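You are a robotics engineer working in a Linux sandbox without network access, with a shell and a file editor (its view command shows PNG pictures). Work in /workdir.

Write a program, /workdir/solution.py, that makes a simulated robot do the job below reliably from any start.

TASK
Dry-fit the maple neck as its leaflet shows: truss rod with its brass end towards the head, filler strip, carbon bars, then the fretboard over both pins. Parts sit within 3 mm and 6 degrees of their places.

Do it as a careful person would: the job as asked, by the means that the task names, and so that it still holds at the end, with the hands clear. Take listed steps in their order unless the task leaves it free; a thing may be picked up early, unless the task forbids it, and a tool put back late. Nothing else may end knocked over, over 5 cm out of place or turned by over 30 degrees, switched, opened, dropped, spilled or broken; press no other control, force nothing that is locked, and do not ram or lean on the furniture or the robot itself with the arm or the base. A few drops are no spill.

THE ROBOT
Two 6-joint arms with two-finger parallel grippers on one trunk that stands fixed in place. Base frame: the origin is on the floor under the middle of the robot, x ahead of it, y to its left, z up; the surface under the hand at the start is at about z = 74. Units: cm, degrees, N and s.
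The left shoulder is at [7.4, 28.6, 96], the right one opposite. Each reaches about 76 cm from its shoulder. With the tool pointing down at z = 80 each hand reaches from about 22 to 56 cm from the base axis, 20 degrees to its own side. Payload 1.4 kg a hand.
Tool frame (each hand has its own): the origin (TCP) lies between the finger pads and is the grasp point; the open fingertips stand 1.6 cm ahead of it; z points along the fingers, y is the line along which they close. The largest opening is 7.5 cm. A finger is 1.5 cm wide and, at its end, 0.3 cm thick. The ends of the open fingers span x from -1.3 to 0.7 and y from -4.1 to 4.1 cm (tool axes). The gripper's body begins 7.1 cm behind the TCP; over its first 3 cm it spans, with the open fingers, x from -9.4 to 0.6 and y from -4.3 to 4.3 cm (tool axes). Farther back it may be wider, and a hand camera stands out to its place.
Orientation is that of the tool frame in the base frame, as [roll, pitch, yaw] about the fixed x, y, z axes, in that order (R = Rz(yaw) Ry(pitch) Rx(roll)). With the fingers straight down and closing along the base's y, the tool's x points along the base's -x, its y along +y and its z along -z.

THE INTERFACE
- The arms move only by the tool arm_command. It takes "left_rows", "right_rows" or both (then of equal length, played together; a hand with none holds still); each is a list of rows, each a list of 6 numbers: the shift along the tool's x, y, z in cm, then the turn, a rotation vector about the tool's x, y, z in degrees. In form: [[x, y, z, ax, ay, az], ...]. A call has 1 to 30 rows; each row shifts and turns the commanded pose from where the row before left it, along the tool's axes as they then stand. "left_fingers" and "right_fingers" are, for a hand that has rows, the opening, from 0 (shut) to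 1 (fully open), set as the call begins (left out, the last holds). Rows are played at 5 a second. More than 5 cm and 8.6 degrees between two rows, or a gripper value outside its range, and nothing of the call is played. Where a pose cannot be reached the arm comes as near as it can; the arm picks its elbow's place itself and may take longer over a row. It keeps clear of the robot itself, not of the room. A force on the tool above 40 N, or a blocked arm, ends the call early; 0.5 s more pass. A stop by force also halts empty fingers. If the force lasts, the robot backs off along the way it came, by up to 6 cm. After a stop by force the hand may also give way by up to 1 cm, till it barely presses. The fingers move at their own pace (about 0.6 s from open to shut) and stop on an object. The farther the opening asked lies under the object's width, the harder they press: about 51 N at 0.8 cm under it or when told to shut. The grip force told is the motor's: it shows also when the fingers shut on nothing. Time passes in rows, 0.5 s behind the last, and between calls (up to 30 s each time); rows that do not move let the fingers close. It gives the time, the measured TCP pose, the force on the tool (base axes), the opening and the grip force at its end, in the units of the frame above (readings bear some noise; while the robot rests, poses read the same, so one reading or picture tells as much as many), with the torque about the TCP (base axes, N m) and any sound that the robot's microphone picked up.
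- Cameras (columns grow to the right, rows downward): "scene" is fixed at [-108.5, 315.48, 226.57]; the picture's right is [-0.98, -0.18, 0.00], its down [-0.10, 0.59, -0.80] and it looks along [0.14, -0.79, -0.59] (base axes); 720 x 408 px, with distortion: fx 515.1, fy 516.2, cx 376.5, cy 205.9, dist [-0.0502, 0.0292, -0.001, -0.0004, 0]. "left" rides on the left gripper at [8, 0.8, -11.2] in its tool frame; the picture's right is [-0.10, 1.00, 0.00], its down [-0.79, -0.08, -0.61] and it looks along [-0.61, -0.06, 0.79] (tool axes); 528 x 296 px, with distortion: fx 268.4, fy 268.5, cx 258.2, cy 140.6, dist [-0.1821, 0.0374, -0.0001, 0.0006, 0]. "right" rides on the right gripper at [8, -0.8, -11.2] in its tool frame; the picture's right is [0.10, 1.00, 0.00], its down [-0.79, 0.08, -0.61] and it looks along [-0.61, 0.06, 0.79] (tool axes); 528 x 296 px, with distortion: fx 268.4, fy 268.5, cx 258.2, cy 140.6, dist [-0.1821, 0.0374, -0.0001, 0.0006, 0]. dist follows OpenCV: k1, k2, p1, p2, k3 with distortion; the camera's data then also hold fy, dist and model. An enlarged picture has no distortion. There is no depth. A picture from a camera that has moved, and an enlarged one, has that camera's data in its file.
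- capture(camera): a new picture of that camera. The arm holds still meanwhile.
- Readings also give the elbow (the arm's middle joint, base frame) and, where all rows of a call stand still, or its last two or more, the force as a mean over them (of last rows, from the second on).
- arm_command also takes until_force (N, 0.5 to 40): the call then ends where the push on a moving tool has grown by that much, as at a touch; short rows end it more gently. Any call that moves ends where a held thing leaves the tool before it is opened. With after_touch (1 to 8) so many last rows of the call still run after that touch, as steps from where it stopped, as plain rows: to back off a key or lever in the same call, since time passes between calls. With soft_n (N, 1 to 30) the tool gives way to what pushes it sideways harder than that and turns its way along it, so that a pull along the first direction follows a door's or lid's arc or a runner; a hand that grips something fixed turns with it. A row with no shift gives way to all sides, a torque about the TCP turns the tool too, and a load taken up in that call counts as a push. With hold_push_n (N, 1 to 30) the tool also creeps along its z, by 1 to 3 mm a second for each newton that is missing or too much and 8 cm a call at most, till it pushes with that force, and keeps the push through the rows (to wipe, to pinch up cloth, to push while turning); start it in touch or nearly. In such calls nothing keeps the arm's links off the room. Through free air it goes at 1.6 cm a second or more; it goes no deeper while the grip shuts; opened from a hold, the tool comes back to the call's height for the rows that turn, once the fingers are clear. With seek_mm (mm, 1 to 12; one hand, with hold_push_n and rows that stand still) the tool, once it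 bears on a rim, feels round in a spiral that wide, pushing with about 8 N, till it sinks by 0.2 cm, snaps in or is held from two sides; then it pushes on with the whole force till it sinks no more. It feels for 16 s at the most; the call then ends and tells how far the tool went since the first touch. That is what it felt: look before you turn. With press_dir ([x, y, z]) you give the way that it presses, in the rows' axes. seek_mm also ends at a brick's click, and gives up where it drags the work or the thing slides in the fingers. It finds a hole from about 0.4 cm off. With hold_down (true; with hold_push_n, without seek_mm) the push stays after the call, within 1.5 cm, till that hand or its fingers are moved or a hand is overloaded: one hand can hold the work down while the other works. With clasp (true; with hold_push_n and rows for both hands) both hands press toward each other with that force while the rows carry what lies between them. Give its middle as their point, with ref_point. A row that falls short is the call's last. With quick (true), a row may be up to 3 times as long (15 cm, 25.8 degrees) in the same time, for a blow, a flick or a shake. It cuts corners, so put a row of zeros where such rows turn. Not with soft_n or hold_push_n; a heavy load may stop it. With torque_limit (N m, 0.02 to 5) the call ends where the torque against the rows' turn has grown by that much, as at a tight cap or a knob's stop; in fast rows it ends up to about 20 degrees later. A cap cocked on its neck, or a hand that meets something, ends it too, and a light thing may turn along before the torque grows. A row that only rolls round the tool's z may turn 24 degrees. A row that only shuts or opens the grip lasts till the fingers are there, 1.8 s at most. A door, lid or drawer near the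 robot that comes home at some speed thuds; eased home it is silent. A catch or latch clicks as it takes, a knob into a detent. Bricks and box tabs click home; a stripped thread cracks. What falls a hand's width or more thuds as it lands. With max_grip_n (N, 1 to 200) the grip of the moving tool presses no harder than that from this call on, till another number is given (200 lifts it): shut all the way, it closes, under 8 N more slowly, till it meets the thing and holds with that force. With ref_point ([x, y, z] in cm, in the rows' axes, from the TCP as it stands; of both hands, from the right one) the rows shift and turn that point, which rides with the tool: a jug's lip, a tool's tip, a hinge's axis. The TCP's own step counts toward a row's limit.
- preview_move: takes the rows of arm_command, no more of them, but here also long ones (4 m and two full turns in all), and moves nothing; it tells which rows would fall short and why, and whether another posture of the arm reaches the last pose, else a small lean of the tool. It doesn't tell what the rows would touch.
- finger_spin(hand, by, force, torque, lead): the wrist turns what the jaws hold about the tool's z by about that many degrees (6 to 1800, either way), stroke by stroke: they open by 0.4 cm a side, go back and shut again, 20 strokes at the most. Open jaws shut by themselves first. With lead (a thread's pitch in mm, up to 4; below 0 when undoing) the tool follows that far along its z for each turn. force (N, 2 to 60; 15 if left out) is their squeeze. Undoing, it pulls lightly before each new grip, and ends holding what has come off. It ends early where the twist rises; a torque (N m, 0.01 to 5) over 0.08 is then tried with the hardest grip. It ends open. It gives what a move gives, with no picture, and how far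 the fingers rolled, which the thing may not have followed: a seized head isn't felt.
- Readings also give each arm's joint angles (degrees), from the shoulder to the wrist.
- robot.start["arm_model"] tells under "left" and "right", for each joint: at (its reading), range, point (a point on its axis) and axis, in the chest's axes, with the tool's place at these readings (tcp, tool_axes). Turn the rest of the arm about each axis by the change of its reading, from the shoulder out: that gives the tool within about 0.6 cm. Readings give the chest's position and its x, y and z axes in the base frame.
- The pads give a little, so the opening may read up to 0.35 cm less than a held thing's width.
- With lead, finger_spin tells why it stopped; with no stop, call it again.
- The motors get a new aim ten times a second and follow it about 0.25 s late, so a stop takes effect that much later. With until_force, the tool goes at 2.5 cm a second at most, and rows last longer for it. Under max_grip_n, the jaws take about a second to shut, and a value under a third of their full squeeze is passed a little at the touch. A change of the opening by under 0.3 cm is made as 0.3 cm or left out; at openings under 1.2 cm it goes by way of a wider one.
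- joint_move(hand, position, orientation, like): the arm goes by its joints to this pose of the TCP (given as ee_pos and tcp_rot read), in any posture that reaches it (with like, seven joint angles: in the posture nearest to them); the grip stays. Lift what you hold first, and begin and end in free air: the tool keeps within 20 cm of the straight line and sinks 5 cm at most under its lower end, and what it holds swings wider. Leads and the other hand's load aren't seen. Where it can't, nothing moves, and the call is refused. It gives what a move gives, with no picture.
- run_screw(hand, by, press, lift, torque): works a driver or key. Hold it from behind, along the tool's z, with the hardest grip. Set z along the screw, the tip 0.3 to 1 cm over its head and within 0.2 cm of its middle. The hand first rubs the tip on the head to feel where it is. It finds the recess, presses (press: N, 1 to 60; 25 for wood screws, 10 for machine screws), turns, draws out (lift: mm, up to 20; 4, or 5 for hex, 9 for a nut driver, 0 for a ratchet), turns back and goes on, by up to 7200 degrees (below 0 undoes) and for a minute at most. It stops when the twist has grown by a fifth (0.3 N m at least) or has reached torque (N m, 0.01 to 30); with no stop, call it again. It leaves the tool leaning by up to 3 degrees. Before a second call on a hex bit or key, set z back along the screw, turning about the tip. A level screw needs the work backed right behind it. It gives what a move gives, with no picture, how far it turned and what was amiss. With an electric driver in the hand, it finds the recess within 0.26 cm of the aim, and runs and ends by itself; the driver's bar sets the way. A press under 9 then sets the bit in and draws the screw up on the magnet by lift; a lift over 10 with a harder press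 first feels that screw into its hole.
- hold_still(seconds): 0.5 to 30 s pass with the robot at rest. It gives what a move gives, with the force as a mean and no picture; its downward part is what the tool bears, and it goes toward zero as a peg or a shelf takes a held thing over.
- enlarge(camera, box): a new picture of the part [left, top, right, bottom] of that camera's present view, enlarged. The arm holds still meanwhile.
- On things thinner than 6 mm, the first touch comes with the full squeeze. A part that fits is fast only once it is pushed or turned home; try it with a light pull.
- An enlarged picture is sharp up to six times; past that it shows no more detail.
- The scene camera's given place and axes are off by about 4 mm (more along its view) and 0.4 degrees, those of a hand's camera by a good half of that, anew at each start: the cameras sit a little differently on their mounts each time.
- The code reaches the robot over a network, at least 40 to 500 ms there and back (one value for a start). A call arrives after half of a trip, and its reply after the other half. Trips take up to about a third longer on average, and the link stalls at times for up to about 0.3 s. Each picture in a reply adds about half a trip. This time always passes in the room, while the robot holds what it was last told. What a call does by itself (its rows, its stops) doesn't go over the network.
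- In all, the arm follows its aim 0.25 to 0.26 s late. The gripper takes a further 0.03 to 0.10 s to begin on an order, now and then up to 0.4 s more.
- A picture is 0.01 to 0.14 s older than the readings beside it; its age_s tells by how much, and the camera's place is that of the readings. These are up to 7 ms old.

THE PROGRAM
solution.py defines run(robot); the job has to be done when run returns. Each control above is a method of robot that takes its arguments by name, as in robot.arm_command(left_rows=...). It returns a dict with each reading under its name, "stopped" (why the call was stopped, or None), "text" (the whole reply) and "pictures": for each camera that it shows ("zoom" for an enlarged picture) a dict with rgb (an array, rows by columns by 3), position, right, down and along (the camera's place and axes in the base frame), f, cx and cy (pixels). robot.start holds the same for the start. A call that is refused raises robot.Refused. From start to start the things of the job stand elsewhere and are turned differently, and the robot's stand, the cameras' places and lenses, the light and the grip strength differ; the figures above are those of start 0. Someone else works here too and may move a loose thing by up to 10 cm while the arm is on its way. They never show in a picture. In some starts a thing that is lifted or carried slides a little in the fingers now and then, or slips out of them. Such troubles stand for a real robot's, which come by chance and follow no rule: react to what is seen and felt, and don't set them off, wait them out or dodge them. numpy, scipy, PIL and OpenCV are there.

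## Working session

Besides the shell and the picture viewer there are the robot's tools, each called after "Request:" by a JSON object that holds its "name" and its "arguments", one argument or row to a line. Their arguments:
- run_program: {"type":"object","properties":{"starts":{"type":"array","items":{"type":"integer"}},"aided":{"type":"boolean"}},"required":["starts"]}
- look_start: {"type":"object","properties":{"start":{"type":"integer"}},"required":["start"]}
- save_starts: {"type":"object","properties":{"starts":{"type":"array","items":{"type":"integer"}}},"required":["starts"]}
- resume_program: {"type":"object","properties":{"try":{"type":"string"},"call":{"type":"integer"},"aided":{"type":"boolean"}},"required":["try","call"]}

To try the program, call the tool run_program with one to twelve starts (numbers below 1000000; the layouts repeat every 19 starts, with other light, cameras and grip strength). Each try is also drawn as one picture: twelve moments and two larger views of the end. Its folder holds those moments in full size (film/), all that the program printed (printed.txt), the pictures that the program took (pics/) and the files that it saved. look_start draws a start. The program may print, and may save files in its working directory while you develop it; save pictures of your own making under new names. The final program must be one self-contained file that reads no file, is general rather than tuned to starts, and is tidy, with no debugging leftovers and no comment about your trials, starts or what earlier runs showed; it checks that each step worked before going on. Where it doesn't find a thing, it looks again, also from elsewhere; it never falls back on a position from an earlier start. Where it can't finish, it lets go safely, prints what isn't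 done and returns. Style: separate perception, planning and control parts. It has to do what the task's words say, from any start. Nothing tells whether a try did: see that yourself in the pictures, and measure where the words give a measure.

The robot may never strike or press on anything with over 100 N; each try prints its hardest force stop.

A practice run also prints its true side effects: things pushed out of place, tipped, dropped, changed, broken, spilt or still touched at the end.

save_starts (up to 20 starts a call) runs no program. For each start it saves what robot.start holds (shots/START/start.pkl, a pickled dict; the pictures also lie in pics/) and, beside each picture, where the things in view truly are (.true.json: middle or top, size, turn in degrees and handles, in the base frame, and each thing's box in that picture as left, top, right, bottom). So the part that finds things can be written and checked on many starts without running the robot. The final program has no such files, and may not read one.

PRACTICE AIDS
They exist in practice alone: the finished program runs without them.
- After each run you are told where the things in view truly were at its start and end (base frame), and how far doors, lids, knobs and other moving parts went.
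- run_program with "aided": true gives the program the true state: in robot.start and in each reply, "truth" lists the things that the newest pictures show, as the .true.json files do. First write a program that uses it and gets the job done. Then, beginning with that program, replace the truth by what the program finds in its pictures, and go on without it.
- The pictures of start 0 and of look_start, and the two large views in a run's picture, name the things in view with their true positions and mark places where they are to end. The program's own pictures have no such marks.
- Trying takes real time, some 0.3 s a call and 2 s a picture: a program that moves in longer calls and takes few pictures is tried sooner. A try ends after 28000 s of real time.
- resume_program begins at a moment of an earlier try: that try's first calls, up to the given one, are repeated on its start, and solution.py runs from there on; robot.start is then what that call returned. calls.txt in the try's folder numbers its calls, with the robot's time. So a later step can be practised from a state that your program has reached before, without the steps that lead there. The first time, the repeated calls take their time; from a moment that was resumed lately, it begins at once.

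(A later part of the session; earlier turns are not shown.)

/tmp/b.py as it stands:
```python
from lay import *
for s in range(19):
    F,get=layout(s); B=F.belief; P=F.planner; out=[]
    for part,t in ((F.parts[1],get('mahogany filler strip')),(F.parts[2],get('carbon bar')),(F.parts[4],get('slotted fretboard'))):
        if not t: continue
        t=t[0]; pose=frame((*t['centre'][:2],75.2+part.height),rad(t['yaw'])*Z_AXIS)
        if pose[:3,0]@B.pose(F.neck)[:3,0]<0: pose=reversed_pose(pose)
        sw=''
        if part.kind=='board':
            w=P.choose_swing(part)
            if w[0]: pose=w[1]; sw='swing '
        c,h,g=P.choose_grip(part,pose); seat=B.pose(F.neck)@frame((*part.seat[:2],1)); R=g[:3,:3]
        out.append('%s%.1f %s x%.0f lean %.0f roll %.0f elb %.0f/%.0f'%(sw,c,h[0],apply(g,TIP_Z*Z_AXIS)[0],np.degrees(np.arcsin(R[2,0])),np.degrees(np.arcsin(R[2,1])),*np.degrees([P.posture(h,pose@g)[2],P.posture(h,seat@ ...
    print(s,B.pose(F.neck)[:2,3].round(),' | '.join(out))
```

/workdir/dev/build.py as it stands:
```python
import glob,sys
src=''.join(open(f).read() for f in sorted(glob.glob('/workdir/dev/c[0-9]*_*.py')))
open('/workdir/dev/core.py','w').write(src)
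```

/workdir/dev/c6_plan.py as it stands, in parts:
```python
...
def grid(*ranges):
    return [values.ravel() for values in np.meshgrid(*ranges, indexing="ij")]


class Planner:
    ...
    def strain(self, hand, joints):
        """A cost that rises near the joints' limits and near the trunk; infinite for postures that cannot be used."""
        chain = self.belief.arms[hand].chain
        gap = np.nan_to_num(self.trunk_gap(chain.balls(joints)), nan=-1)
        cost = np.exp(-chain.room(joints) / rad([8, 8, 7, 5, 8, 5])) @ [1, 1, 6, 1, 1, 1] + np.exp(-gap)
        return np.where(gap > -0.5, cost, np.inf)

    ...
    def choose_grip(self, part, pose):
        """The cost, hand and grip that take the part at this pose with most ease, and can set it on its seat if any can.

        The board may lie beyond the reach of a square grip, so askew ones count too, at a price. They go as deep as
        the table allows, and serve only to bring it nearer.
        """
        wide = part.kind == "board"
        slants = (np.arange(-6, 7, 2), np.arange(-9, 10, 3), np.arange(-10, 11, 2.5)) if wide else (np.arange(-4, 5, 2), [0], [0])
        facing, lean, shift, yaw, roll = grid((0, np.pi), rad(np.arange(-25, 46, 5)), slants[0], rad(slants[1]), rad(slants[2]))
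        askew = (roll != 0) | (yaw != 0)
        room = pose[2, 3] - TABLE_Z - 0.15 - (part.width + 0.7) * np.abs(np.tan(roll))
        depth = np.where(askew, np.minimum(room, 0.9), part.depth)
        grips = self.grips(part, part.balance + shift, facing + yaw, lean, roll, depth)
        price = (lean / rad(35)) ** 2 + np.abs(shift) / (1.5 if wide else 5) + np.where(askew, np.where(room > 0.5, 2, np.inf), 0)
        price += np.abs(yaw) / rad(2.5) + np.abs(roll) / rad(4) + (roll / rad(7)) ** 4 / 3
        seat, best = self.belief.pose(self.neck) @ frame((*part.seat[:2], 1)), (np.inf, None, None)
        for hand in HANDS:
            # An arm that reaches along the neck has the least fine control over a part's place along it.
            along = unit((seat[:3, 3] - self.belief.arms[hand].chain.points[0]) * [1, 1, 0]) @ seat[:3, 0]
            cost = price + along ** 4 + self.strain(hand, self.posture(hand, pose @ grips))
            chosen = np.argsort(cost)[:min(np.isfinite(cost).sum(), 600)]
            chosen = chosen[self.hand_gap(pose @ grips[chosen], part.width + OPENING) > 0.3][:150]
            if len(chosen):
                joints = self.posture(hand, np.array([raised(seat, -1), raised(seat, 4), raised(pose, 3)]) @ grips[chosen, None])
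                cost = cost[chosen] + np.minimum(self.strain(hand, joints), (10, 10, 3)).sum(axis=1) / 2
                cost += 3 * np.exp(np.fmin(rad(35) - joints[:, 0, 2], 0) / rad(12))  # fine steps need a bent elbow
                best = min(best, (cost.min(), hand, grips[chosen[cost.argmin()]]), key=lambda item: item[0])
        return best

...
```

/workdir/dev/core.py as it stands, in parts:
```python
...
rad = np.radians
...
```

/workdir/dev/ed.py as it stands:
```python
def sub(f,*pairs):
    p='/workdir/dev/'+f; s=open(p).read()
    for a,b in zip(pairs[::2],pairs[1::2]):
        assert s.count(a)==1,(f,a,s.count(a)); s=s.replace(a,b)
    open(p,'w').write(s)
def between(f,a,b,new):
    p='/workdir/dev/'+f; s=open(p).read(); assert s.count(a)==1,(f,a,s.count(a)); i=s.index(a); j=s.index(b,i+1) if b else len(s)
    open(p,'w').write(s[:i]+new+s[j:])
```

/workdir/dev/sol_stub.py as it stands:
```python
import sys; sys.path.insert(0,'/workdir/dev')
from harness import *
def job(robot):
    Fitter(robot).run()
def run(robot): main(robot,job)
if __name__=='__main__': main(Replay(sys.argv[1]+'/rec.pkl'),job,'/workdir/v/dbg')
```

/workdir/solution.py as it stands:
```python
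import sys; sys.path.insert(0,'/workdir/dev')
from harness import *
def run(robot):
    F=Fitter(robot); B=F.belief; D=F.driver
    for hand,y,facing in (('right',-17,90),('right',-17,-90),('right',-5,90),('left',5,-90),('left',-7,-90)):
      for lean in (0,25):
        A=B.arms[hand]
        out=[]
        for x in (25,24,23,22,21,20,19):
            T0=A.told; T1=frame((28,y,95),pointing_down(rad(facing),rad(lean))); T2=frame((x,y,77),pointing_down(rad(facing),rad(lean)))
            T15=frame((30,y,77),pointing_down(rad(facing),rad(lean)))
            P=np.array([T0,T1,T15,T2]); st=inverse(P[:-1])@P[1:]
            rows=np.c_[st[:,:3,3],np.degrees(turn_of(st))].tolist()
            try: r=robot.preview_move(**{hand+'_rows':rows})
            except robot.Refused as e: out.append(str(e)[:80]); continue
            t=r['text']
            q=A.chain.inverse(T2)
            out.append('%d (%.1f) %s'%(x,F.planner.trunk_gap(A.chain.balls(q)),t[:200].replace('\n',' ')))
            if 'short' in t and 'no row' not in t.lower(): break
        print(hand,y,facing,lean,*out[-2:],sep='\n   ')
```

Request:
{"name": "run_program", "arguments": {
  "starts": [31],
  "aided": true
}}

```text
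start 31: the program ran to its end; ended at 3 s after 25 calls; force stops 0; side effects: none; picture: runs/022_start31/film.png
truly, at the start (base frame, cm): truss rod middle [30.3, -17.3, 75.7], turned -91.0 degrees; mahogany filler strip middle [24.3, -17.1, 75.5], turned -91.0 degrees; carbon bar middle [27.3, -17.3, 75.7], turned -91.0 degrees; carbon bar middle [33.3, -18.2, 75.7], turned -91.0 degrees; slotted fretboard middle [55.8, -10.9, 75.5], turned -89.0 degrees; strip rest middle [28.8, -16.9, 74.7], turned -91.0 degrees; tuner bushing middle [26.5, 25.5, 75.6], turned -5.0 degrees; tuner bushing middle [26.5, 28.7, 75.6], turned -22.0 degrees; fretboard rest middle [55.8, -10.9, 74.6], turned -89.0 degrees; tuner bushing middle [26.5, 31.9, 75.6], turned -39.0 degrees; bushing block middle [26.5, 33.5, 74.8], turned -90.0 degrees; slotted bone nut middle [31.8, 33.5, 74.5], turned -86.0 degrees; tuner bushing middle [26.5, 35.1, 75.6], turned -56.0 degrees
truly, at the end (base frame, cm): truss rod middle [30.3, -17.3, 75.7], turned -91.0 degrees; mahogany filler strip middle [24.3, -17.1, 75.5], turned -91.0 degrees; carbon bar middle [27.3, -17.3, 75.7], turned -91.0 degrees; carbon bar middle [33.3, -18.2, 75.7], turned -91.0 degrees; slotted fretboard middle [55.8, -10.9, 75.5], turned -89.0 degrees; strip rest middle [28.8, -16.9, 74.7], turned -91.0 degrees; tuner bushing middle [26.5, 25.5, 75.6], turned -5.0 degrees; tuner bushing middle [26.5, 28.7, 75.6], turned -22.0 degrees; fretboard rest middle [55.8, -10.9, 74.6], turned -89.0 degrees; tuner bushing middle [26.5, 31.9, 75.6], turned -39.0 degrees; bushing block middle [26.5, 33.5, 74.8], turned -90.0 degrees; slotted bone nut middle [31.8, 33.5, 74.5], turned -86.0 degrees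; tuner bushing middle [26.5, 35.1, 75.6], turned -56.0 degrees
right
   -17
   90
   0
   25 (0.0) right hand would fall short: row 1, 2, 3 (row 1: the arm would meet the other arm; short by 4.5 cm and 33.0 degrees; no clear posture reaches the last pose from here; it does with the tool turned by [
right
   -17
   90
   25
   23 (-2.0) every row is in reach
   22 (-3.0) right hand would fall short: row 3 (row 3: the arm would meet the robot's body; short by 0.9 cm and 0.0 degrees; no clear posture reaches the last pose from here; it does with the tool turned by [-11.
right
   -17
   -90
   0
   23 (-2.0) every row is in reach
   22 (-3.0) right hand would fall short: row 3 (row 3: the arm would meet the robot's body; short by 0.9 cm and 0.0 degrees; no clear posture reaches the last pose from here; it does with the tool turned by [0.0,
right
   -17
   -90
   25
   25 (0.0) right hand would fall short: row 1, 2, 3 (row 1: the arm would meet the other arm; short by 3.3 cm and 25.0 degrees; no clear posture reaches the last pose from here; it does with the tool turned by [
right
   -5
   90
   0
   25 (0.0) right hand would fall short: row 1, 2, 3 (row 1: the arm would meet the other arm; short by 14.1 cm and 55.0 degrees; no clear posture reaches the last pose from here)
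right
   -5
   90
   25
   25 (0.0) right hand would fall short: row 1, 2, 3 (row 1: the arm would meet the other arm; short by 12.0 cm and 48.0 degrees; no clear posture reaches the last pose from here; it does with the tool turned by 
left
   5
   -90
   0
   23 (-2.0) every row is in reach
   22 (-3.0) left hand would fall short: row 3 (row 3: the arm would meet the robot's body; short by 1.0 cm and 0.0 degrees; no clear posture reaches the last pose from here; it does with the tool turned by [0.0, 
left
   5
   -90
   25
   23 (-2.0) every row is in reach
   22 (-3.0) left hand would fall short: row 3 (row 3: the arm would meet the robot's body; short by 1.0 cm and 0.0 degrees; no clear posture reaches the last pose from here; it does with the tool turned by [0.0, 
left
   -7
   -90
   0
   25 (-0.0) left hand would fall short: row 1, 2, 3 (row 1: joint 4 at its end (1 is at the shoulder); short by 1.7 cm and 27.0 degrees; another posture of the arm reaches the last pose)
left
   -7
   -90
   25
   23 (-2.0) every row is in reach
   22 (-3.0) left hand would fall short: row 3 (row 3: the arm would meet the robot's body; short by 1.0 cm and 0.0 degrees; no clear posture reaches the last pose from here; it does with the tool turned by [0.0,
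```

```bash
cd /workdir/dev && cat > /tmp/e.py <<'E'
from ed import *
sub('c6_plan.py','return np.where(gap > -0.5, cost, np.inf)','return np.where(gap > -1.8, cost, np.inf)  # the spheres are generous',
'''        slants = (np.arange(-6, 7, 2), np.arange(-9, 10, 3), np.arange(-10, 11, 2.5)) if wide else (np.arange(-4, 5, 2), [0], [0])
        facing, lean, shift, yaw, roll = grid((0, np.pi), rad(np.arange(-25, 46, 5)), slants[0], rad(slants[1]), rad(slants[2]))
        askew = (roll != 0) | (yaw != 0)
''','''        shifts, yaws, rolls = ((np.arange(-6, 7, 2), np.arange(-9, 10, 3), np.arange(-10, 11, 2.5)) if wide
                               else (np.arange(-4, 5, 2), [0], [-6, 0, 6]))
        facing, lean, shift, yaw, roll = grid((0, np.pi), rad(np.arange(-25, 46, 5)), shifts, rad(yaws), rad(rolls))
        askew = wide & ((roll != 0) | (yaw != 0))  # a strip just rolls along with the pads
''')
E
PYTHONPATH=.:$PYTHONPATH python3 /tmp/e.py && python3 build.py && PYTHONPATH=.:$PYTHONPATH python3 /tmp/b.py; cp sol_stub.py ../solution.py
```

```text
0 [44.  0.] 1.7 r x-0 lean -10 roll 0 elb 133/61 | 0.7 r x-0 lean -15 roll 0 elb 132/63 | 1.8 l x-1 lean -40 roll 0 elb 49/95
1 [ 38. -31.] 0.4 r x-0 lean 5 roll 0 elb 121/105 | 0.2 r x-0 lean 0 roll 0 elb 125/107 | 0.2 r x-1 lean 0 roll 0 elb 87/108
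2 [ 49. -10.] 0.4 r x-0 lean -10 roll 0 elb 128/66 | 0.5 r x-0 lean -15 roll 0 elb 125/65 | swing 1.2 r x-1 lean 25 roll 0 elb 48/86
3 [49. -5.] 0.7 r x-0 lean -20 roll 0 elb 131/66 | 0.8 r x-0 lean -20 roll 0 elb 125/60 | swing 2.0 r x-1 lean -40 roll 0 elb 45/82
(guessed)
4 [37. 20.] 0.7 l x0 lean -10 roll 0 elb 66/119 | 0.7 l x0 lean -10 roll 0 elb 68/118 | 0.6 l x-1 lean 0 roll 0 elb 86/111
5 [ 54. -10.] 0.7 r x0 lean 15 roll 0 elb 127/61 | 1.0 r x0 lean 20 roll 0 elb 119/56 | swing 8.0 r x-2 lean -45 roll -7 elb 42/83
6 [45. 17.] 0.7 l x0 lean -5 roll 0 elb 63/84 | 0.7 l x0 lean -5 roll 0 elb 64/82 | 0.7 l x-1 lean -5 roll 0 elb 62/87
7 [45. 17.] 0.7 l x0 lean -5 roll 0 elb 81/84 | 0.7 l x0 lean -5 roll 0 elb 79/82 | 0.9 l x-1 lean -15 roll 0 elb 63/101
(guessed)
8 [54. -8.] 1.2 r x0 lean 25 roll 0 elb 131/64 | 1.4 r x0 lean 25 roll 0 elb 123/56 | swing 8.6 r x-1 lean -44 roll -10 elb 41/82
9 [54.  0.] 2.2 l x-0 lean -40 roll 0 elb 126/53 | 2.7 l x-0 lean -45 roll 0 elb 122/50 | swing 13.3 l x-5 lean -39 roll 10 elb 35/81
10 [ 44. -15.] 0.5 r x-0 lean 5 roll 0 elb 140/83 | 0.1 r x-0 lean 0 roll 0 elb 137/82 | 0.6 r x-1 lean 15 roll 0 elb 50/103
11 [49.  0.] 1.0 l x-0 lean -25 roll 0 elb 124/61 | 1.2 r x0 lean -30 roll 0 elb 114/60 | swing 2.2 r x-1 lean -45 roll 0 elb 48/80
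12 [ 44. -10.] 2.3 r x-0 lean 0 roll 0 elb 138/77 | 0.3 r x-0 lean -5 roll 0 elb 136/77 | 0.8 r x-1 lean 20 roll 0 elb 53/101
13 [49. -5.] 0.6 r x-0 lean -20 roll 0 elb 111/66 | 0.8 r x-0 lean -20 roll 0 elb 104/60 | swing 2.1 r x-1 lean -45 roll 0 elb 48/85
14 [44. -5.] 1.3 r x-0 lean -5 roll 0 elb 123/70 | 0.4 r x-0 lean -10 roll 0 elb 123/70 | 1.8 r x-1 lean -40 roll 0 elb 47/99
15 [ 44. -10.] 0.8 r x-0 lean -5 roll 0 elb 137/81 | 0.2 r x-0 lean -5 roll 0 elb 130/77 | 0.4 r x-1 lean -10 roll 0 elb 53/84
16 [49. -5.] 0.7 r x-0 lean -20 roll 0 elb 131/66 | 0.8 r x-0 lean -20 roll 0 elb 124/60 | swing 1.5 r x-1 lean 25 roll 0 elb 48/83
17 [54.  0.] 2.0 r x2 lean 25 roll 0 elb 127/57 | 2.5 r x4 lean 25 roll 0 elb 119/52 | swing 12.9 l x-2 lean -44 roll 10 elb 33/82
18 [ 54. -10.] 0.9 r x0 lean 20 roll 0 elb 129/63 | 1.1 r x0 lean 20 roll 0 elb 121/56 | swing 9.2 r x-1 lean -44 roll -10 elb 37/84
```

Request:
{"name": "run_program", "arguments": {
  "starts": [31,32,33,34,35,36,37,38,39,40,41,42],
  "aided": true
}}

```text
start 31: the program ran to its end; ended at 457 s after 344 calls; force stops 0; side effects: none; picture: runs/023_start31/film.png
truly, at the start (base frame, cm): truss rod middle [30.3, -17.3, 75.7], turned -91.0 degrees; mahogany filler strip middle [24.3, -17.1, 75.5], turned -91.0 degrees; carbon bar middle [27.3, -17.3, 75.7], turned -91.0 degrees; carbon bar middle [33.3, -18.2, 75.7], turned -91.0 degrees; slotted fretboard middle [55.8, -10.9, 75.5], turned -89.0 degrees; strip rest middle [28.8, -16.9, 74.7], turned -91.0 degrees; tuner bushing middle [26.5, 25.5, 75.6], turned -5.0 degrees; tuner bushing middle [26.5, 28.7, 75.6], turned -22.0 degrees; fretboard rest middle [55.8, -10.9, 74.6], turned -89.0 degrees; tuner bushing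 middle [26.5, 31.9, 75.6], turned -39.0 degrees; bushing block middle [26.5, 33.5, 74.8], turned -90.0 degrees; slotted bone nut middle [31.8, 33.5, 74.5], turned -86.0 degrees; tuner bushing middle [26.5, 35.1, 75.6], turned -56.0 degrees
truly, at the end (base frame, cm): slotted fretboard middle [44.0, -10.0, 77.7], turned -90.0 degrees; bushing block middle [26.5, 33.5, 74.8], turned -90.0 degrees; strip rest middle [28.0, -17.0, 74.7], turned -91.0 degrees; gold tuner middle [28.7, 59.8, 76.0], turned -78.0 degrees; fretboard rest middle [55.9, -10.9, 74.6], turned -89.0 degrees; neck rest middle [54.0, 52.6, 75.0], turned -90.0 degrees; fretted mahogany neck middle [54.0, 53.4, 77.3], turned -90.0 degrees; gold tuner middle [28.6, 65.8, 76.0], turned -87.0 degrees
[ 78.2] rod r flush [True, True]
[154.4] retry filler
[169.3] retry filler
[205.7] filler r flush [True, True]
[281.5] bar r flush [True, True]
[359.8] bar r flush [True, True]
[451.1] left True [-0.05 -0.08  0.11 -0.05 -0.04  0.07 -0.04 -0.    0.02]
real 660 sim 456.8 at 04:17:20

start 32: the program ran to its end; ended at 454 s after 313 calls; force stops 0; side effects: none; picture: runs/023_start32/film.png
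truly, at the start (base frame, cm): truss rod middle [36.8, 0.3, 75.7], turned -89.0 degrees; mahogany filler strip middle [30.8, 0.3, 75.5], turned -89.0 degrees; carbon bar middle [33.8, 0.2, 75.7], turned -89.0 degrees; carbon bar middle [39.9, -0.6, 75.7], turned -89.0 degrees; slotted fretboard middle [61.4, -9.4, 75.5], turned -92.0 degrees; strip rest middle [35.3, 0.6, 74.7], turned -89.0 degrees; tuner bushing middle [31.5, 30.5, 75.6], turned -5.0 degrees; tuner bushing middle [31.5, 33.7, 75.6], turned -22.0 degrees; tuner bushing middle [31.5, 36.9, 75.6], turned -39.0 degrees; fretboard rest middle [61.4, -9.4, 74.6], turned -92.0 degrees; bushing block middle [31.5, 38.5, 74.8], turned -90.0 degrees; tuner bushing middle [31.5, 40.1, 75.6], turned -56.0 degrees; slotted bone nut middle [36.8, 38.5, 74.5], turned -86.0 degrees; tuner bushing middle [31.5, 43.3, 75.6], turned -73.0 degrees; tuner bushing middle [31.5, 46.5, 75.6], turned -90.0 degrees
truly, at the end (base frame, cm): truss rod middle [49.0, -6.1, 76.3], turned -90.0 degrees; slotted fretboard middle [49.0, -5.0, 77.7], turned -90.0 degrees; bushing block middle [31.5, 38.5, 74.8], turned -90.0 degrees; strip rest middle [34.8, 0.4, 74.7], turned -87.0 degrees; gold tuner middle [33.7, 64.8, 76.0], turned -78.0 degrees; fretboard rest middle [61.4, -9.4, 74.6], turned -92.0 degrees
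[ 91.2] rod r flush [True, True]
[166.2] filler r flush [True, True]
[241.8] bar r flush [True, True]
[316.6] bar r flush [True, True]
[447.5] left True [0.03 0.01 0.07 0.03 0.03 0.07 0.03 0.05 0.07]
real 625 sim 453.9 at 04:16:16

start 33: the program ran to its end; ended at 383 s after 292 calls; force stops 0; side effects: none; picture: runs/023_start33/film.png
truly, at the start (base frame, cm): truss rod middle [30.5, -7.9, 75.7], turned -97.0 degrees; mahogany filler strip middle [24.6, -7.1, 75.5], turned -97.0 degrees; carbon bar middle [27.6, -7.6, 75.7], turned -97.0 degrees; carbon bar middle [33.4, -9.2, 75.7], turned -97.0 degrees; slotted fretboard middle [56.1, -4.4, 75.5], turned -90.0 degrees; strip rest middle [29.1, -7.4, 74.7], turned -97.0 degrees; fretboard rest middle [56.1, -4.4, 74.6], turned -90.0 degrees; slotted bone nut middle [31.8, 38.5, 74.5], turned -86.0 degrees; bushing block middle [26.5, 38.5, 74.8], turned -90.0 degrees
truly, at the end (base frame, cm): slotted fretboard middle [44.0, -5.0, 77.7], turned -90.0 degrees; bushing block middle [26.5, 38.5, 74.8], turned -90.0 degrees; strip rest middle [28.6, -7.4, 74.7], turned -96.0 degrees; fretboard rest middle [56.1, -4.4, 74.6], turned -90.0 degrees
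[ 70.8] rod r flush [True, True]
[136.4] filler l flush [True, True]
[214.5] bar r flush [True, True]
[285.8] bar r flush [True, True]
[377.8] left True [-0.06 -0.01  0.11 -0.06 -0.    0.08 -0.06  0.01  0.06]
real 559 sim 383.1 at 04:14:38

start 34: the program ran to its end; ended at 492 s after 363 calls; force stops 0; side effects: none; picture: runs/023_start34/film.png
truly, at the start (base frame, cm): truss rod middle [31.9, -14.9, 75.7], turned -86.0 degrees; mahogany filler strip middle [25.9, -15.3, 75.5], turned -86.0 degrees; carbon bar middle [28.9, -15.2, 75.7], turned -86.0 degrees; carbon bar middle [34.9, -15.6, 75.7], turned -86.0 degrees; slotted fretboard middle [54.6, -18.1, 75.5], turned -88.0 degrees; strip rest middle [30.4, -14.7, 74.7], turned -86.0 degrees; tuner bushing middle [26.5, 25.5, 75.6], turned -5.0 degrees; tuner bushing middle [26.5, 28.7, 75.6], turned -22.0 degrees; fretboard rest middle [54.6, -18.1, 74.6], turned -88.0 degrees; tuner bushing middle [26.5, 31.9, 75.6], turned -39.0 degrees; bushing block middle [26.5, 33.5, 74.8], turned -90.0 degrees; slotted bone nut middle [31.8, 33.5, 74.5], turned -86.0 degrees; tuner bushing middle [26.5, 35.1, 75.6], turned -56.0 degrees; tuner bushing middle [26.5, 38.3, 75.6], turned -73.0 degrees
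truly, at the end (base frame, cm): slotted fretboard middle [44.0, -10.1, 77.7], turned -90.0 degrees; bushing block middle [26.5, 33.5, 74.8], turned -90.0 degrees; strip rest middle [29.5, -14.9, 74.7], turned -85.0 degrees; fretboard rest middle [54.6, -18.1, 74.6], turned -88.0 degrees; neck rest middle [54.0, 52.7, 75.0], turned -90.0 degrees; fretted mahogany neck middle [54.0, 53.5, 77.3], turned -90.0 degrees
[ 91.2] rod r flush [True, True]
[165.1] retry filler
[180.7] retry filler
[224.1] filler r flush [True, True]
[311.5] bar r flush [True, True]
[394.6] bar r flush [True, True]
[486.2] left True [ 0.06 -0.02  0.08  0.06 -0.01  0.07  0.07  0.01  0.05]
real 705 sim 491.9 at 04:17:34

start 35: the program ran to its end; ended at 427 s after 404 calls; force stops 0; side effects: none; picture: runs/023_start35/film.png
truly, at the start (base frame, cm): truss rod middle [36.8, -11.9, 75.7], turned -93.0 degrees; mahogany filler strip middle [30.8, -11.5, 75.5], turned -93.0 degrees; carbon bar middle [33.8, -11.8, 75.7], turned -93.0 degrees; carbon bar middle [39.8, -13.0, 75.7], turned -93.0 degrees; slotted fretboard middle [60.1, -13.4, 75.5], turned -92.0 degrees; strip rest middle [35.3, -11.5, 74.7], turned -93.0 degrees; tuner bushing middle [31.5, 30.5, 75.6], turned -5.0 degrees; tuner bushing middle [31.5, 33.7, 75.6], turned -22.0 degrees; tuner bushing middle [31.5, 36.9, 75.6], turned -39.0 degrees; fretboard rest middle [60.1, -13.4, 74.6], turned -92.0 degrees; bushing block middle [31.5, 38.5, 74.8], turned -90.0 degrees; tuner bushing middle [31.5, 40.1, 75.6], turned -56.0 degrees; slotted bone nut middle [36.8, 38.5, 74.5], turned -86.0 degrees
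truly, at the end (base frame, cm): truss rod middle [49.0, -6.1, 76.3], turned -90.0 degrees; slotted fretboard middle [49.1, -5.0, 77.7], turned -90.0 degrees; bushing block middle [31.5, 38.5, 74.8], turned -90.0 degrees; strip rest middle [33.9, -11.6, 74.7], turned -93.0 degrees; fretboard rest middle [60.0, -13.4, 74.6], turned -92.0 degrees
[ 70.9] rod r flush [True, True]
[136.2] retry filler
[166.5] retry filler
[202.1] filler r flush [True, True]
[258.4] bar r flush [True, True]
[316.2] bar r flush [True, True]
[421.4] left True [-0.03  0.04  0.09 -0.03  0.06  0.07 -0.03  0.07  0.05]
real 668 sim 426.8 at 04:17:26

start 36: the program ran to its end; ended at 500 s after 427 calls; force stops 0; side effects: none; picture: runs/023_start36/film.png
truly, at the start (base frame, cm): truss rod middle [41.5, -9.5, 75.7], turned -88.0 degrees; mahogany filler strip middle [35.5, -9.6, 75.5], turned -88.0 degrees; carbon bar middle [38.5, -9.6, 75.7], turned -88.0 degrees; carbon bar middle [44.5, -10.2, 75.7], turned -88.0 degrees; slotted fretboard middle [64.7, -0.4, 75.5], turned -90.0 degrees; strip rest middle [40.0, -9.2, 74.7], turned -88.0 degrees; tuner bushing middle [36.5, 35.5, 75.6], turned -5.0 degrees; tuner bushing middle [36.5, 38.7, 75.6], turned -22.0 degrees; fretboard rest middle [64.7, -0.4, 74.6], turned -90.0 degrees; tuner bushing middle [36.5, 41.9, 75.6], turned -39.0 degrees
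truly, at the end (base frame, cm): slotted fretboard middle [54.0, 0.0, 77.7], turned -90.0 degrees; bushing block middle [36.5, 43.5, 74.8], turned -90.0 degrees; strip rest middle [38.7, -9.3, 74.7], turned -89.0 degrees
[ 72.5] rod r flush [True, True]
[142.6] filler l flush [True, True]
[209.7] bar l flush [True, True]
[273.3] bar r flush [True, True]
[320.7] TROUBLE the fretboard is no longer where it was
[351.2] TROUBLE the fretboard is no longer where it was
[423.9] left True [ 2.17 -0.96  0.09  2.18 -0.74  0.38  2.2  -0.52  0.68]
[493.6] left True [-0.02 -0.01  0.06 -0.02  0.01  0.07 -0.01  0.04  0.08]
real 739 sim 499.7 at 04:17:36

start 37: the program ran to its end; ended at 340 s after 235 calls; force stops 0; side effects: none; picture: runs/023_start37/film.png
truly, at the start (base frame, cm): truss rod middle [39.9, -10.4, 75.7], turned -86.0 degrees; mahogany filler strip middle [33.9, -10.8, 75.5], turned -86.0 degrees; carbon bar middle [36.9, -10.7, 75.7], turned -86.0 degrees; carbon bar middle [42.9, -11.0, 75.7], turned -86.0 degrees; slotted fretboard middle [65.9, -14.7, 75.5], turned -87.0 degrees; strip rest middle [38.3, -10.1, 74.7], turned -86.0 degrees; tuner bushing middle [36.5, 25.5, 75.6], turned -5.0 degrees; tuner bushing middle [36.5, 28.7, 75.6], turned -22.0 degrees; tuner bushing middle [36.5, 31.9, 75.6], turned -39.0 degrees; bushing block middle [36.5, 33.5, 74.8], turned -90.0 degrees; tuner bushing middle [36.5, 35.1, 75.6], turned -56.0 degrees; slotted bone nut middle [41.8, 33.5, 74.5], turned -86.0 degrees; fretboard rest middle [65.9, -14.7, 74.6], turned -87.0 degrees; tuner bushing middle [36.5, 38.3, 75.6], turned -73.0 degrees
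truly, at the end (base frame, cm): truss rod middle [39.6, -10.6, 75.6], turned -86.0 degrees; mahogany filler strip middle [33.6, -10.9, 75.5], turned -86.0 degrees; carbon bar middle [36.6, -10.7, 75.7], turned -86.0 degrees; carbon bar middle [42.6, -11.1, 75.7], turned -86.0 degrees; slotted fretboard middle [65.9, -14.7, 75.5], turned -87.0 degrees; strip rest middle [38.0, -10.2, 74.7], turned -86.0 degrees; tuner bushing middle [36.5, 25.5, 75.6], turned -5.0 degrees; bushing block middle [36.5, 33.5, 74.8], turned -90.0 degrees; slotted bone nut middle [41.8, 33.5, 74.5], turned -86.0 degrees; fretboard rest middle [65.9, -14.7, 74.6], turned -87.0 degrees; neck leaflet middle [83.3, -18.1, 87.3], turned -90.0 degrees
[ 49.7] TROUBLE the right arm did not finish a move: stopped in row 8 (right hand): the held thing left the tool; the commanded pose is now the measured one
[ 76.1] TROUBLE the truss rod is no longer where it was
[122.5] TROUBLE the truss rod is no longer where it was
[168.6] TROUBLE the truss rod is no longer where it was
[215.5] TROUBLE the truss rod is no longer where it was
[261.5] TROUBLE the truss rod is no longer where it was
[306.4] TROUBLE the truss rod is no longer where it was
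[335.0] TROUBLE the truss rod is no longer where it was
[340.0] EXC Trouble('the truss rod could not be fitted') [('main', 67), ('job', 4), ('run', 1940), ('fit', 1935)]
real 427 sim 340.0 at 04:12:26

start 38: the program ran to its end; ended at 421 s after 290 calls; force stops 0; side effects: none; picture: runs/023_start38/film.png
truly, at the start (base frame, cm): truss rod middle [30.7, -10.5, 75.7], turned -96.0 degrees; mahogany filler strip middle [24.7, -9.8, 75.5], turned -96.0 degrees; carbon bar middle [27.7, -10.3, 75.7], turned -96.0 degrees; carbon bar middle [33.6, -11.7, 75.7], turned -96.0 degrees; slotted fretboard middle [56.1, 0.8, 75.5], turned -87.0 degrees; strip rest middle [29.2, -10.0, 74.7], turned -96.0 degrees; fretboard rest middle [56.1, 0.8, 74.6], turned -87.0 degrees; slotted bone nut middle [31.8, 43.5, 74.5], turned -86.0 degrees; bushing block middle [26.5, 43.5, 74.8], turned -90.0 degrees; neck leaflet middle [72.6, -6.2, 87.3], turned -90.0 degrees
truly, at the end (base frame, cm): slotted fretboard middle [44.1, 0.0, 77.7], turned -90.0 degrees; bushing block middle [26.5, 43.5, 74.8], turned -90.0 degrees; strip rest middle [28.8, -10.0, 74.7], turned -96.0 degrees; fretboard rest middle [56.1, 0.7, 74.6], turned -87.0 degrees
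[ 80.9] rod r flush [True, True]
[167.6] filler r flush [True, True]
[242.1] bar l flush [True, True]
[312.1] bar l flush [True, True]
[414.6] left True [0.05 0.05 0.08 0.05 0.05 0.07 0.05 0.05 0.06]
real 588 sim 420.4 at 04:16:08

start 39: the program ran to its end; ended at 576 s after 421 calls; force stops 0; side effects: none; picture: runs/023_start39/film.png
truly, at the start (base frame, cm): truss rod middle [31.2, -19.8, 75.7], turned -137.0 degrees; mahogany filler strip middle [27.1, -15.4, 75.5], turned -137.0 degrees; carbon bar middle [29.1, -17.7, 75.7], turned -137.0 degrees; carbon bar middle [32.6, -22.6, 75.7], turned -137.0 degrees; slotted fretboard middle [44.4, -41.7, 75.5], turned -135.0 degrees; strip rest middle [30.4, -18.5, 74.7], turned -137.0 degrees; fretboard rest middle [44.4, -41.7, 74.6], turned -135.0 degrees; tuner bushing middle [50.9, 6.4, 75.6], turned -50.0 degrees; tuner bushing middle [53.2, 8.6, 75.6], turned -67.0 degrees; tuner bushing middle [55.4, 10.9, 75.6], turned -84.0 degrees; neck leaflet middle [57.5, -50.6, 87.3], turned -134.0 degrees; bushing block middle [56.6, 12.0, 74.8], turned -135.0 degrees; tuner bushing middle [57.7, 13.2, 75.6], turned -101.0 degrees; tuner bushing middle [60.0, 15.4, 75.6], turned -118.0 degrees
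truly, at the end (base frame, cm): slotted fretboard middle [38.2, -31.1, 77.7], turned -135.0 degrees; strip rest middle [30.2, -18.3, 74.7], turned -136.0 degrees; fretboard rest middle [44.4, -41.7, 74.6], turned -135.0 degrees; tuner bushing middle [50.9, 6.4, 75.6], turned -50.0 degrees; tuner bushing middle [53.2, 8.6, 75.6], turned -67.0 degrees; neck leaflet middle [57.5, -50.6, 87.3], turned -134.0 degrees; tuner bushing middle [55.4, 10.9, 75.6], turned -84.0 degrees; tuner bushing middle [57.7, 13.2, 75.6], turned -101.0 degrees; bushing block middle [56.6, 12.0, 74.8], turned -135.0 degrees; tuner bushing middle [60.0, 15.4, 75.6], turned -118.0 degrees; tuner bushing middle [62.2, 17.7, 75.6], turned -135.0 degrees
[104.1] rod r flush [True, True]
[190.1] retry filler
[223.1] retry filler
[259.1] retry filler
[262.1] TROUBLE the filler strip did not go into its channel
[298.4] filler r flush [True, True]
[380.9] bar r flush [True, True]
[467.0] bar r flush [True, True]
[567.1] left True [-0.02 -0.01  0.07 -0.02  0.03  0.05 -0.02  0.08  0.04]
real 835 sim 576.2 at 04:19:42

start 40: the program ran to its end; ended at 563 s after 407 calls; force stops 0; side effects: none; picture: runs/023_start40/film.png
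truly, at the start (base frame, cm): truss rod middle [35.5, -12.4, 75.7], turned -91.0 degrees; mahogany filler strip middle [29.5, -12.2, 75.5], turned -91.0 degrees; carbon bar middle [32.5, -12.4, 75.7], turned -91.0 degrees; carbon bar middle [38.5, -13.2, 75.7], turned -91.0 degrees; slotted fretboard middle [59.7, -13.9, 75.5], turned -92.0 degrees; strip rest middle [34.0, -12.0, 74.7], turned -91.0 degrees; tuner bushing middle [31.5, 25.5, 75.6], turned -5.0 degrees; tuner bushing middle [31.5, 28.7, 75.6], turned -22.0 degrees; tuner bushing middle [31.5, 31.9, 75.6], turned -39.0 degrees; bushing block middle [31.5, 33.5, 74.8], turned -90.0 degrees; tuner bushing middle [31.5, 35.1, 75.6], turned -56.0 degrees; slotted bone nut middle [36.8, 33.5, 74.5], turned -86.0 degrees; fretboard rest middle [59.7, -13.9, 74.6], turned -92.0 degrees; tuner bushing middle [31.5, 38.3, 75.6], turned -73.0 degrees
truly, at the end (base frame, cm): slotted fretboard middle [49.0, -10.0, 77.7], turned -90.0 degrees; bushing block middle [31.5, 33.5, 74.8], turned -90.0 degrees; strip rest middle [32.8, -12.2, 74.7], turned -90.0 degrees; gold tuner middle [33.6, 48.5, 76.0], turned -90.0 degrees; gold tuner middle [33.6, 54.4, 76.0], turned -95.0 degrees; gold tuner middle [33.7, 59.8, 76.0], turned -78.0 degrees; fretboard rest middle [59.7, -13.9, 74.6], turned -92.0 degrees; gold tuner middle [33.6, 65.8, 76.0], turned -87.0 degrees
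[ 93.8] rod r flush [True, True]
[199.7] filler r flush [True, True]
[260.1] retry bar
[279.3] retry bar
[329.6] bar r flush [True, True]
[391.8] retry bar
[435.1] bar r flush [True, True]
[556.0] left True [-0.06 -0.02  0.11 -0.06  0.    0.06 -0.06  0.02  0.02]
real 810 sim 562.7 at 04:18:48

start 41: the program ran to its end; ended at 510 s after 342 calls; force stops 0; side effects: none; picture: runs/023_start41/film.png
truly, at the start (base frame, cm): truss rod middle [34.9, -8.9, 75.7], turned -95.0 degrees; mahogany filler strip middle [29.0, -8.3, 75.5], turned -95.0 degrees; carbon bar middle [32.0, -8.7, 75.7], turned -95.0 degrees; carbon bar middle [37.8, -10.1, 75.7], turned -95.0 degrees; slotted fretboard middle [59.4, -8.1, 75.5], turned -90.0 degrees; strip rest middle [33.5, -8.4, 74.7], turned -95.0 degrees; tuner bushing middle [31.5, 30.5, 75.6], turned -5.0 degrees; tuner bushing middle [31.5, 33.7, 75.6], turned -22.0 degrees; tuner bushing middle [31.5, 36.9, 75.6], turned -39.0 degrees; bushing block middle [31.5, 38.5, 74.8], turned -90.0 degrees; tuner bushing middle [31.5, 40.1, 75.6], turned -56.0 degrees; slotted bone nut middle [36.8, 38.5, 74.5], turned -86.0 degrees; fretboard rest middle [59.4, -8.1, 74.6], turned -90.0 degrees; tuner bushing middle [31.5, 43.3, 75.6], turned -73.0 degrees
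truly, at the end (base frame, cm): truss rod middle [49.0, -6.1, 76.3], turned -90.0 degrees; slotted fretboard middle [49.0, -5.0, 77.7], turned -90.0 degrees; bushing block middle [31.5, 38.5, 74.8], turned -90.0 degrees; strip rest middle [32.4, -8.5, 74.7], turned -94.0 degrees; fretboard rest middle [59.3, -8.1, 74.6], turned -90.0 degrees
[ 95.5] rod r flush [True, True]
[131.4] TROUBLE the right arm did not finish a move: stopped in row 8 (right hand): the held thing left the tool; the commanded pose is now the measured one
[217.5] filler r flush [True, True]
[299.6] bar r flush [True, True]
[377.7] bar r flush [True, True]
[503.0] left True [0.02 0.04 0.06 0.02 0.05 0.06 0.02 0.07 0.06]
real 685 sim 509.7 at 04:17:43

start 42: the program ran to its end; ended at 782 s after 816 calls; force stops 0; side effects: core filler is still touched; picture: runs/023_start42/film.png
truly, at the start (base frame, cm): truss rod middle [39.5, -3.1, 75.7], turned -40.0 degrees; mahogany filler strip middle [35.6, -7.7, 75.5], turned -40.0 degrees; carbon bar middle [37.6, -5.5, 75.7], turned -40.0 degrees; carbon bar middle [42.0, -1.4, 75.7], turned -40.0 degrees; slotted fretboard middle [46.4, 25.8, 75.5], turned -48.0 degrees; fretboard rest middle [46.4, 25.8, 74.6], turned -48.0 degrees; strip rest middle [38.2, -4.1, 74.7], turned -40.0 degrees; neck leaflet middle [61.3, 33.3, 87.3], turned -44.0 degrees
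truly, at the end (base frame, cm): truss rod middle [39.0, 16.2, 76.3], turned -45.0 degrees; mahogany filler strip middle [38.0, 16.6, 83.8], turned -45.0 degrees; carbon bar middle [37.6, -5.5, 75.7], turned -40.0 degrees; carbon bar middle [42.0, -1.4, 75.7], turned -40.0 degrees; slotted fretboard middle [46.4, 25.8, 75.5], turned -48.0 degrees; fretboard rest middle [46.4, 25.8, 74.6], turned -48.0 degrees; strip rest middle [38.2, -4.1, 74.7], turned -40.0 degrees; neck leaflet middle [61.3, 33.3, 87.3], turned -44.0 degrees
[ 74.6] rod l flush [True, True]
[133.1] retry filler
[160.9] retry filler
[190.4] retry filler
[193.1] TROUBLE the filler strip did not go into its channel
[225.1] retry filler
[254.4] retry filler
[284.1] retry filler
[286.9] TROUBLE the filler strip did not go into its channel
[323.2] retry filler
[338.7] retry filler
[368.2] retry filler
[370.9] TROUBLE the filler strip did not go into its channel
[388.2] retry filler
[416.6] retry filler
[446.6] retry filler
[449.6] TROUBLE the filler strip did not go into its channel
[467.0] retry filler
[481.9] retry filler
[513.1] retry filler
[515.9] TROUBLE the filler strip did not go into its channel
[533.2] retry filler
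[567.5] retry filler
[599.4] retry filler
[602.2] TROUBLE the filler strip did not go into its channel
[633.5] retry filler
[662.3] retry filler
[678.2] retry filler
[680.6] TROUBLE the filler strip did not go into its channel
[712.0] retry filler
[745.7] retry filler
[776.3] retry filler
[779.3] TROUBLE the filler strip did not go into its channel
[781.8] EXC Trouble('the filler strip could not be fitted') [('main', 67), ('job', 4), ('run', 1940), ('fit', 1935)]
real 1345 sim 781.8 at 04:28:15
```

```bash
cd /workdir && cat dev/tr.py; grep -v "pic \|   go" runs/023_start42/log.txt | sed -n 18,75p | cut -c1-200
```

```text
import sys,pickle
st,log=pickle.load(open(f'/workdir/runs/{sys.argv[1]}/rec.pkl','rb'))
last={}
for i,(n,k,e) in enumerate(log):
    for t in e.get('truth',[]):
        nm=t['name']
        if not any(w in nm for w in sys.argv[2:]): continue
        key=(tuple(t['centre']),t['yaw'],t['tilt'],tuple(t['foot_top_z']))
        if key not in last.setdefault(nm,[])[-3:]: print(i+1,e.get('clock'),nm,*key)
        last[nm].append(key)
[ 74.6] rod l flush [True, True]
[ 81.7] candidates [(np.float64(23.8), array([34.6, -7.9])), (np.float64(6.7), array([ 33.3, -13.9]))]
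[ 81.7] ends [{3}, set()]
[ 81.7] filler strip left [34.71 -8.01 75.8 ] grip [-0.23 -0.    1.45] [  0. -10.   0.]
[ 95.6] see [2, 2, 2]
[ 98.7] grasp miss [0.05 0.14 1.58]
[100.8] grasp miss [ 0.05 -0.11  0.13]
[103.9] grasp miss [ 0.13 -0.11  0.22]
[107.1] grasp miss [-0.08  0.02 -0.06]
[108.6] gap 0.48
[111.8] see [2, 2, 3]
[111.8] filler strip in hand 0.48 [-0.01  0.01 -0.19] [ 0.01 -0.03  0.1 ]
[120.8] see [3, 2, 3]
[123.9] hover sW [0.34 0.02 0.65 0.33 0.02 0.87 0.33 0.02 1.08]
[133.1] enter sW [ 0.25 -0.21  0.05  0.25 -0.29 -0.    0.25 -0.36 -0.06]
[133.1] retry filler
[135.5] withdraw sW [ 0.19 -0.31  2.42  0.19 -0.54  2.22  0.19 -0.77  2.01]
[138.1] hover sW [ 0.41  0.01  0.67  0.4  -0.01  0.95  0.4  -0.03  1.24]
[147.8] enter sW [ 0.47 -0.01 -0.54  0.46 -0.03 -0.16  0.46 -0.05  0.22]
[149.8] sink sW [ 0.42 -0.12 -0.45  0.42 -0.   -0.15  0.41  0.12  0.15]
[151.6] sink sW [ 0.31  0.   -0.4   0.31  0.07 -0.19  0.31  0.14  0.03]
[153.1] sink sW [ 0.32  0.02 -0.42  0.32  0.07 -0.19  0.32  0.12  0.04]
[154.7] sink sW [ 0.32  0.03 -0.42  0.32  0.07 -0.19  0.32  0.11  0.05]
[156.2] sink sW [ 0.32  0.03 -0.41  0.32  0.07 -0.19  0.32  0.11  0.03]
[157.8] sink sW [ 0.33  0.05 -0.43  0.33  0.07 -0.2   0.33  0.08  0.04]
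[159.3] sink sW [ 0.33  0.05 -0.42  0.33  0.07 -0.19  0.32  0.09  0.03]
[160.9] sink sW [ 0.33  0.04 -0.41  0.33  0.07 -0.19  0.33  0.09  0.03]
[160.9] retry filler
[163.6] withdraw sW [ 0.09 -0.11  2.    0.09 -0.13  2.04  0.09 -0.14  2.09]
[166.2] hover sW [0.37 0.06 0.66 0.36 0.03 1.01 0.36 0.01 1.35]
[176.5] enter sW [ 0.32 -0.03 -0.42  0.32 -0.04 -0.17  0.31 -0.04  0.08]
[178.5] sink sW [ 0.26 -0.13 -0.37  0.26 -0.   -0.17  0.26  0.12  0.03]
[180.0] sink sW [ 0.2  -0.1  -0.3   0.2   0.04 -0.19  0.2   0.18 -0.09]
[181.9] sink sW [ 0.22 -0.01 -0.38  0.22  0.05 -0.2   0.21  0.11 -0.01]
[183.8] sink sW [ 0.22  0.03 -0.32  0.22  0.05 -0.18  0.22  0.07 -0.05]
[185.6] sink sW [ 0.23  0.04 -0.25  0.23  0.05 -0.18  0.23  0.05 -0.1 ]
[187.3] sink sW [ 0.24  0.05 -0.29  0.24  0.04 -0.17  0.24  0.04 -0.06]
[188.9] sink sW [ 0.23  0.05 -0.27  0.23  0.04 -0.16  0.23  0.03 -0.06]
[190.4] sink sW [ 0.24  0.06 -0.28  0.24  0.04 -0.16  0.23  0.02 -0.04]
[190.4] retry filler
[193.1] withdraw sW [0.14 0.09 2.27 0.14 0.11 2.35 0.14 0.12 2.42]
[193.1] TROUBLE the filler strip did not go into its channel
[198.5] see [3, 2, 3]
[201.4] hover sW [ 0.36  0.09  0.64  0.36  0.04  0.9   0.36 -0.    1.16]
[210.6] enter sW [ 0.28 -0.05 -0.44  0.28 -0.03 -0.18  0.28 -0.01  0.09]
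[212.5] sink sW [ 0.27 -0.15 -0.41  0.27 -0.01 -0.19  0.27  0.12  0.02]
[214.3] sink sW [ 0.26 -0.11 -0.33  0.26 -0.01 -0.19  0.26  0.08 -0.05]
[216.0] sink sW [ 0.25 -0.08 -0.29  0.25 -0.01 -0.17  0.25  0.05 -0.05]
[218.1] sink sW [ 0.26 -0.1  -0.39  0.26 -0.01 -0.17  0.25  0.07  0.05]
[219.8] sink sW [ 0.25 -0.08 -0.24  0.25 -0.02 -0.17  0.25  0.05 -0.1 ]
[221.8] sink sW [ 0.25 -0.08 -0.27  0.25 -0.02 -0.16  0.25  0.04 -0.05]
[223.4] sink sW [ 0.26 -0.09 -0.41  0.25 -0.02 -0.16  0.25  0.05  0.08]
[225.1] sink sW [ 0.26 -0.12 -0.38  0.26 -0.02 -0.17  0.25  0.09  0.04]
[225.1] retry filler
[227.9] withdraw sW [ 0.17 -0.31  1.99  0.17 -0.18  2.2   0.17 -0.04  2.41]
[230.7] hover sW [ 0.45 -0.01  0.67  0.45  0.02  1.09  0.44  0.06  1.51]
[240.7] enter sW [ 0.24 -0.06 -0.43  0.23 -0.04 -0.18  0.23 -0.01  0.08]
[242.7] sink sW [ 0.21 -0.13 -0.39  0.21 -0.02 -0.2   0.21  0.1  -0.01]
```

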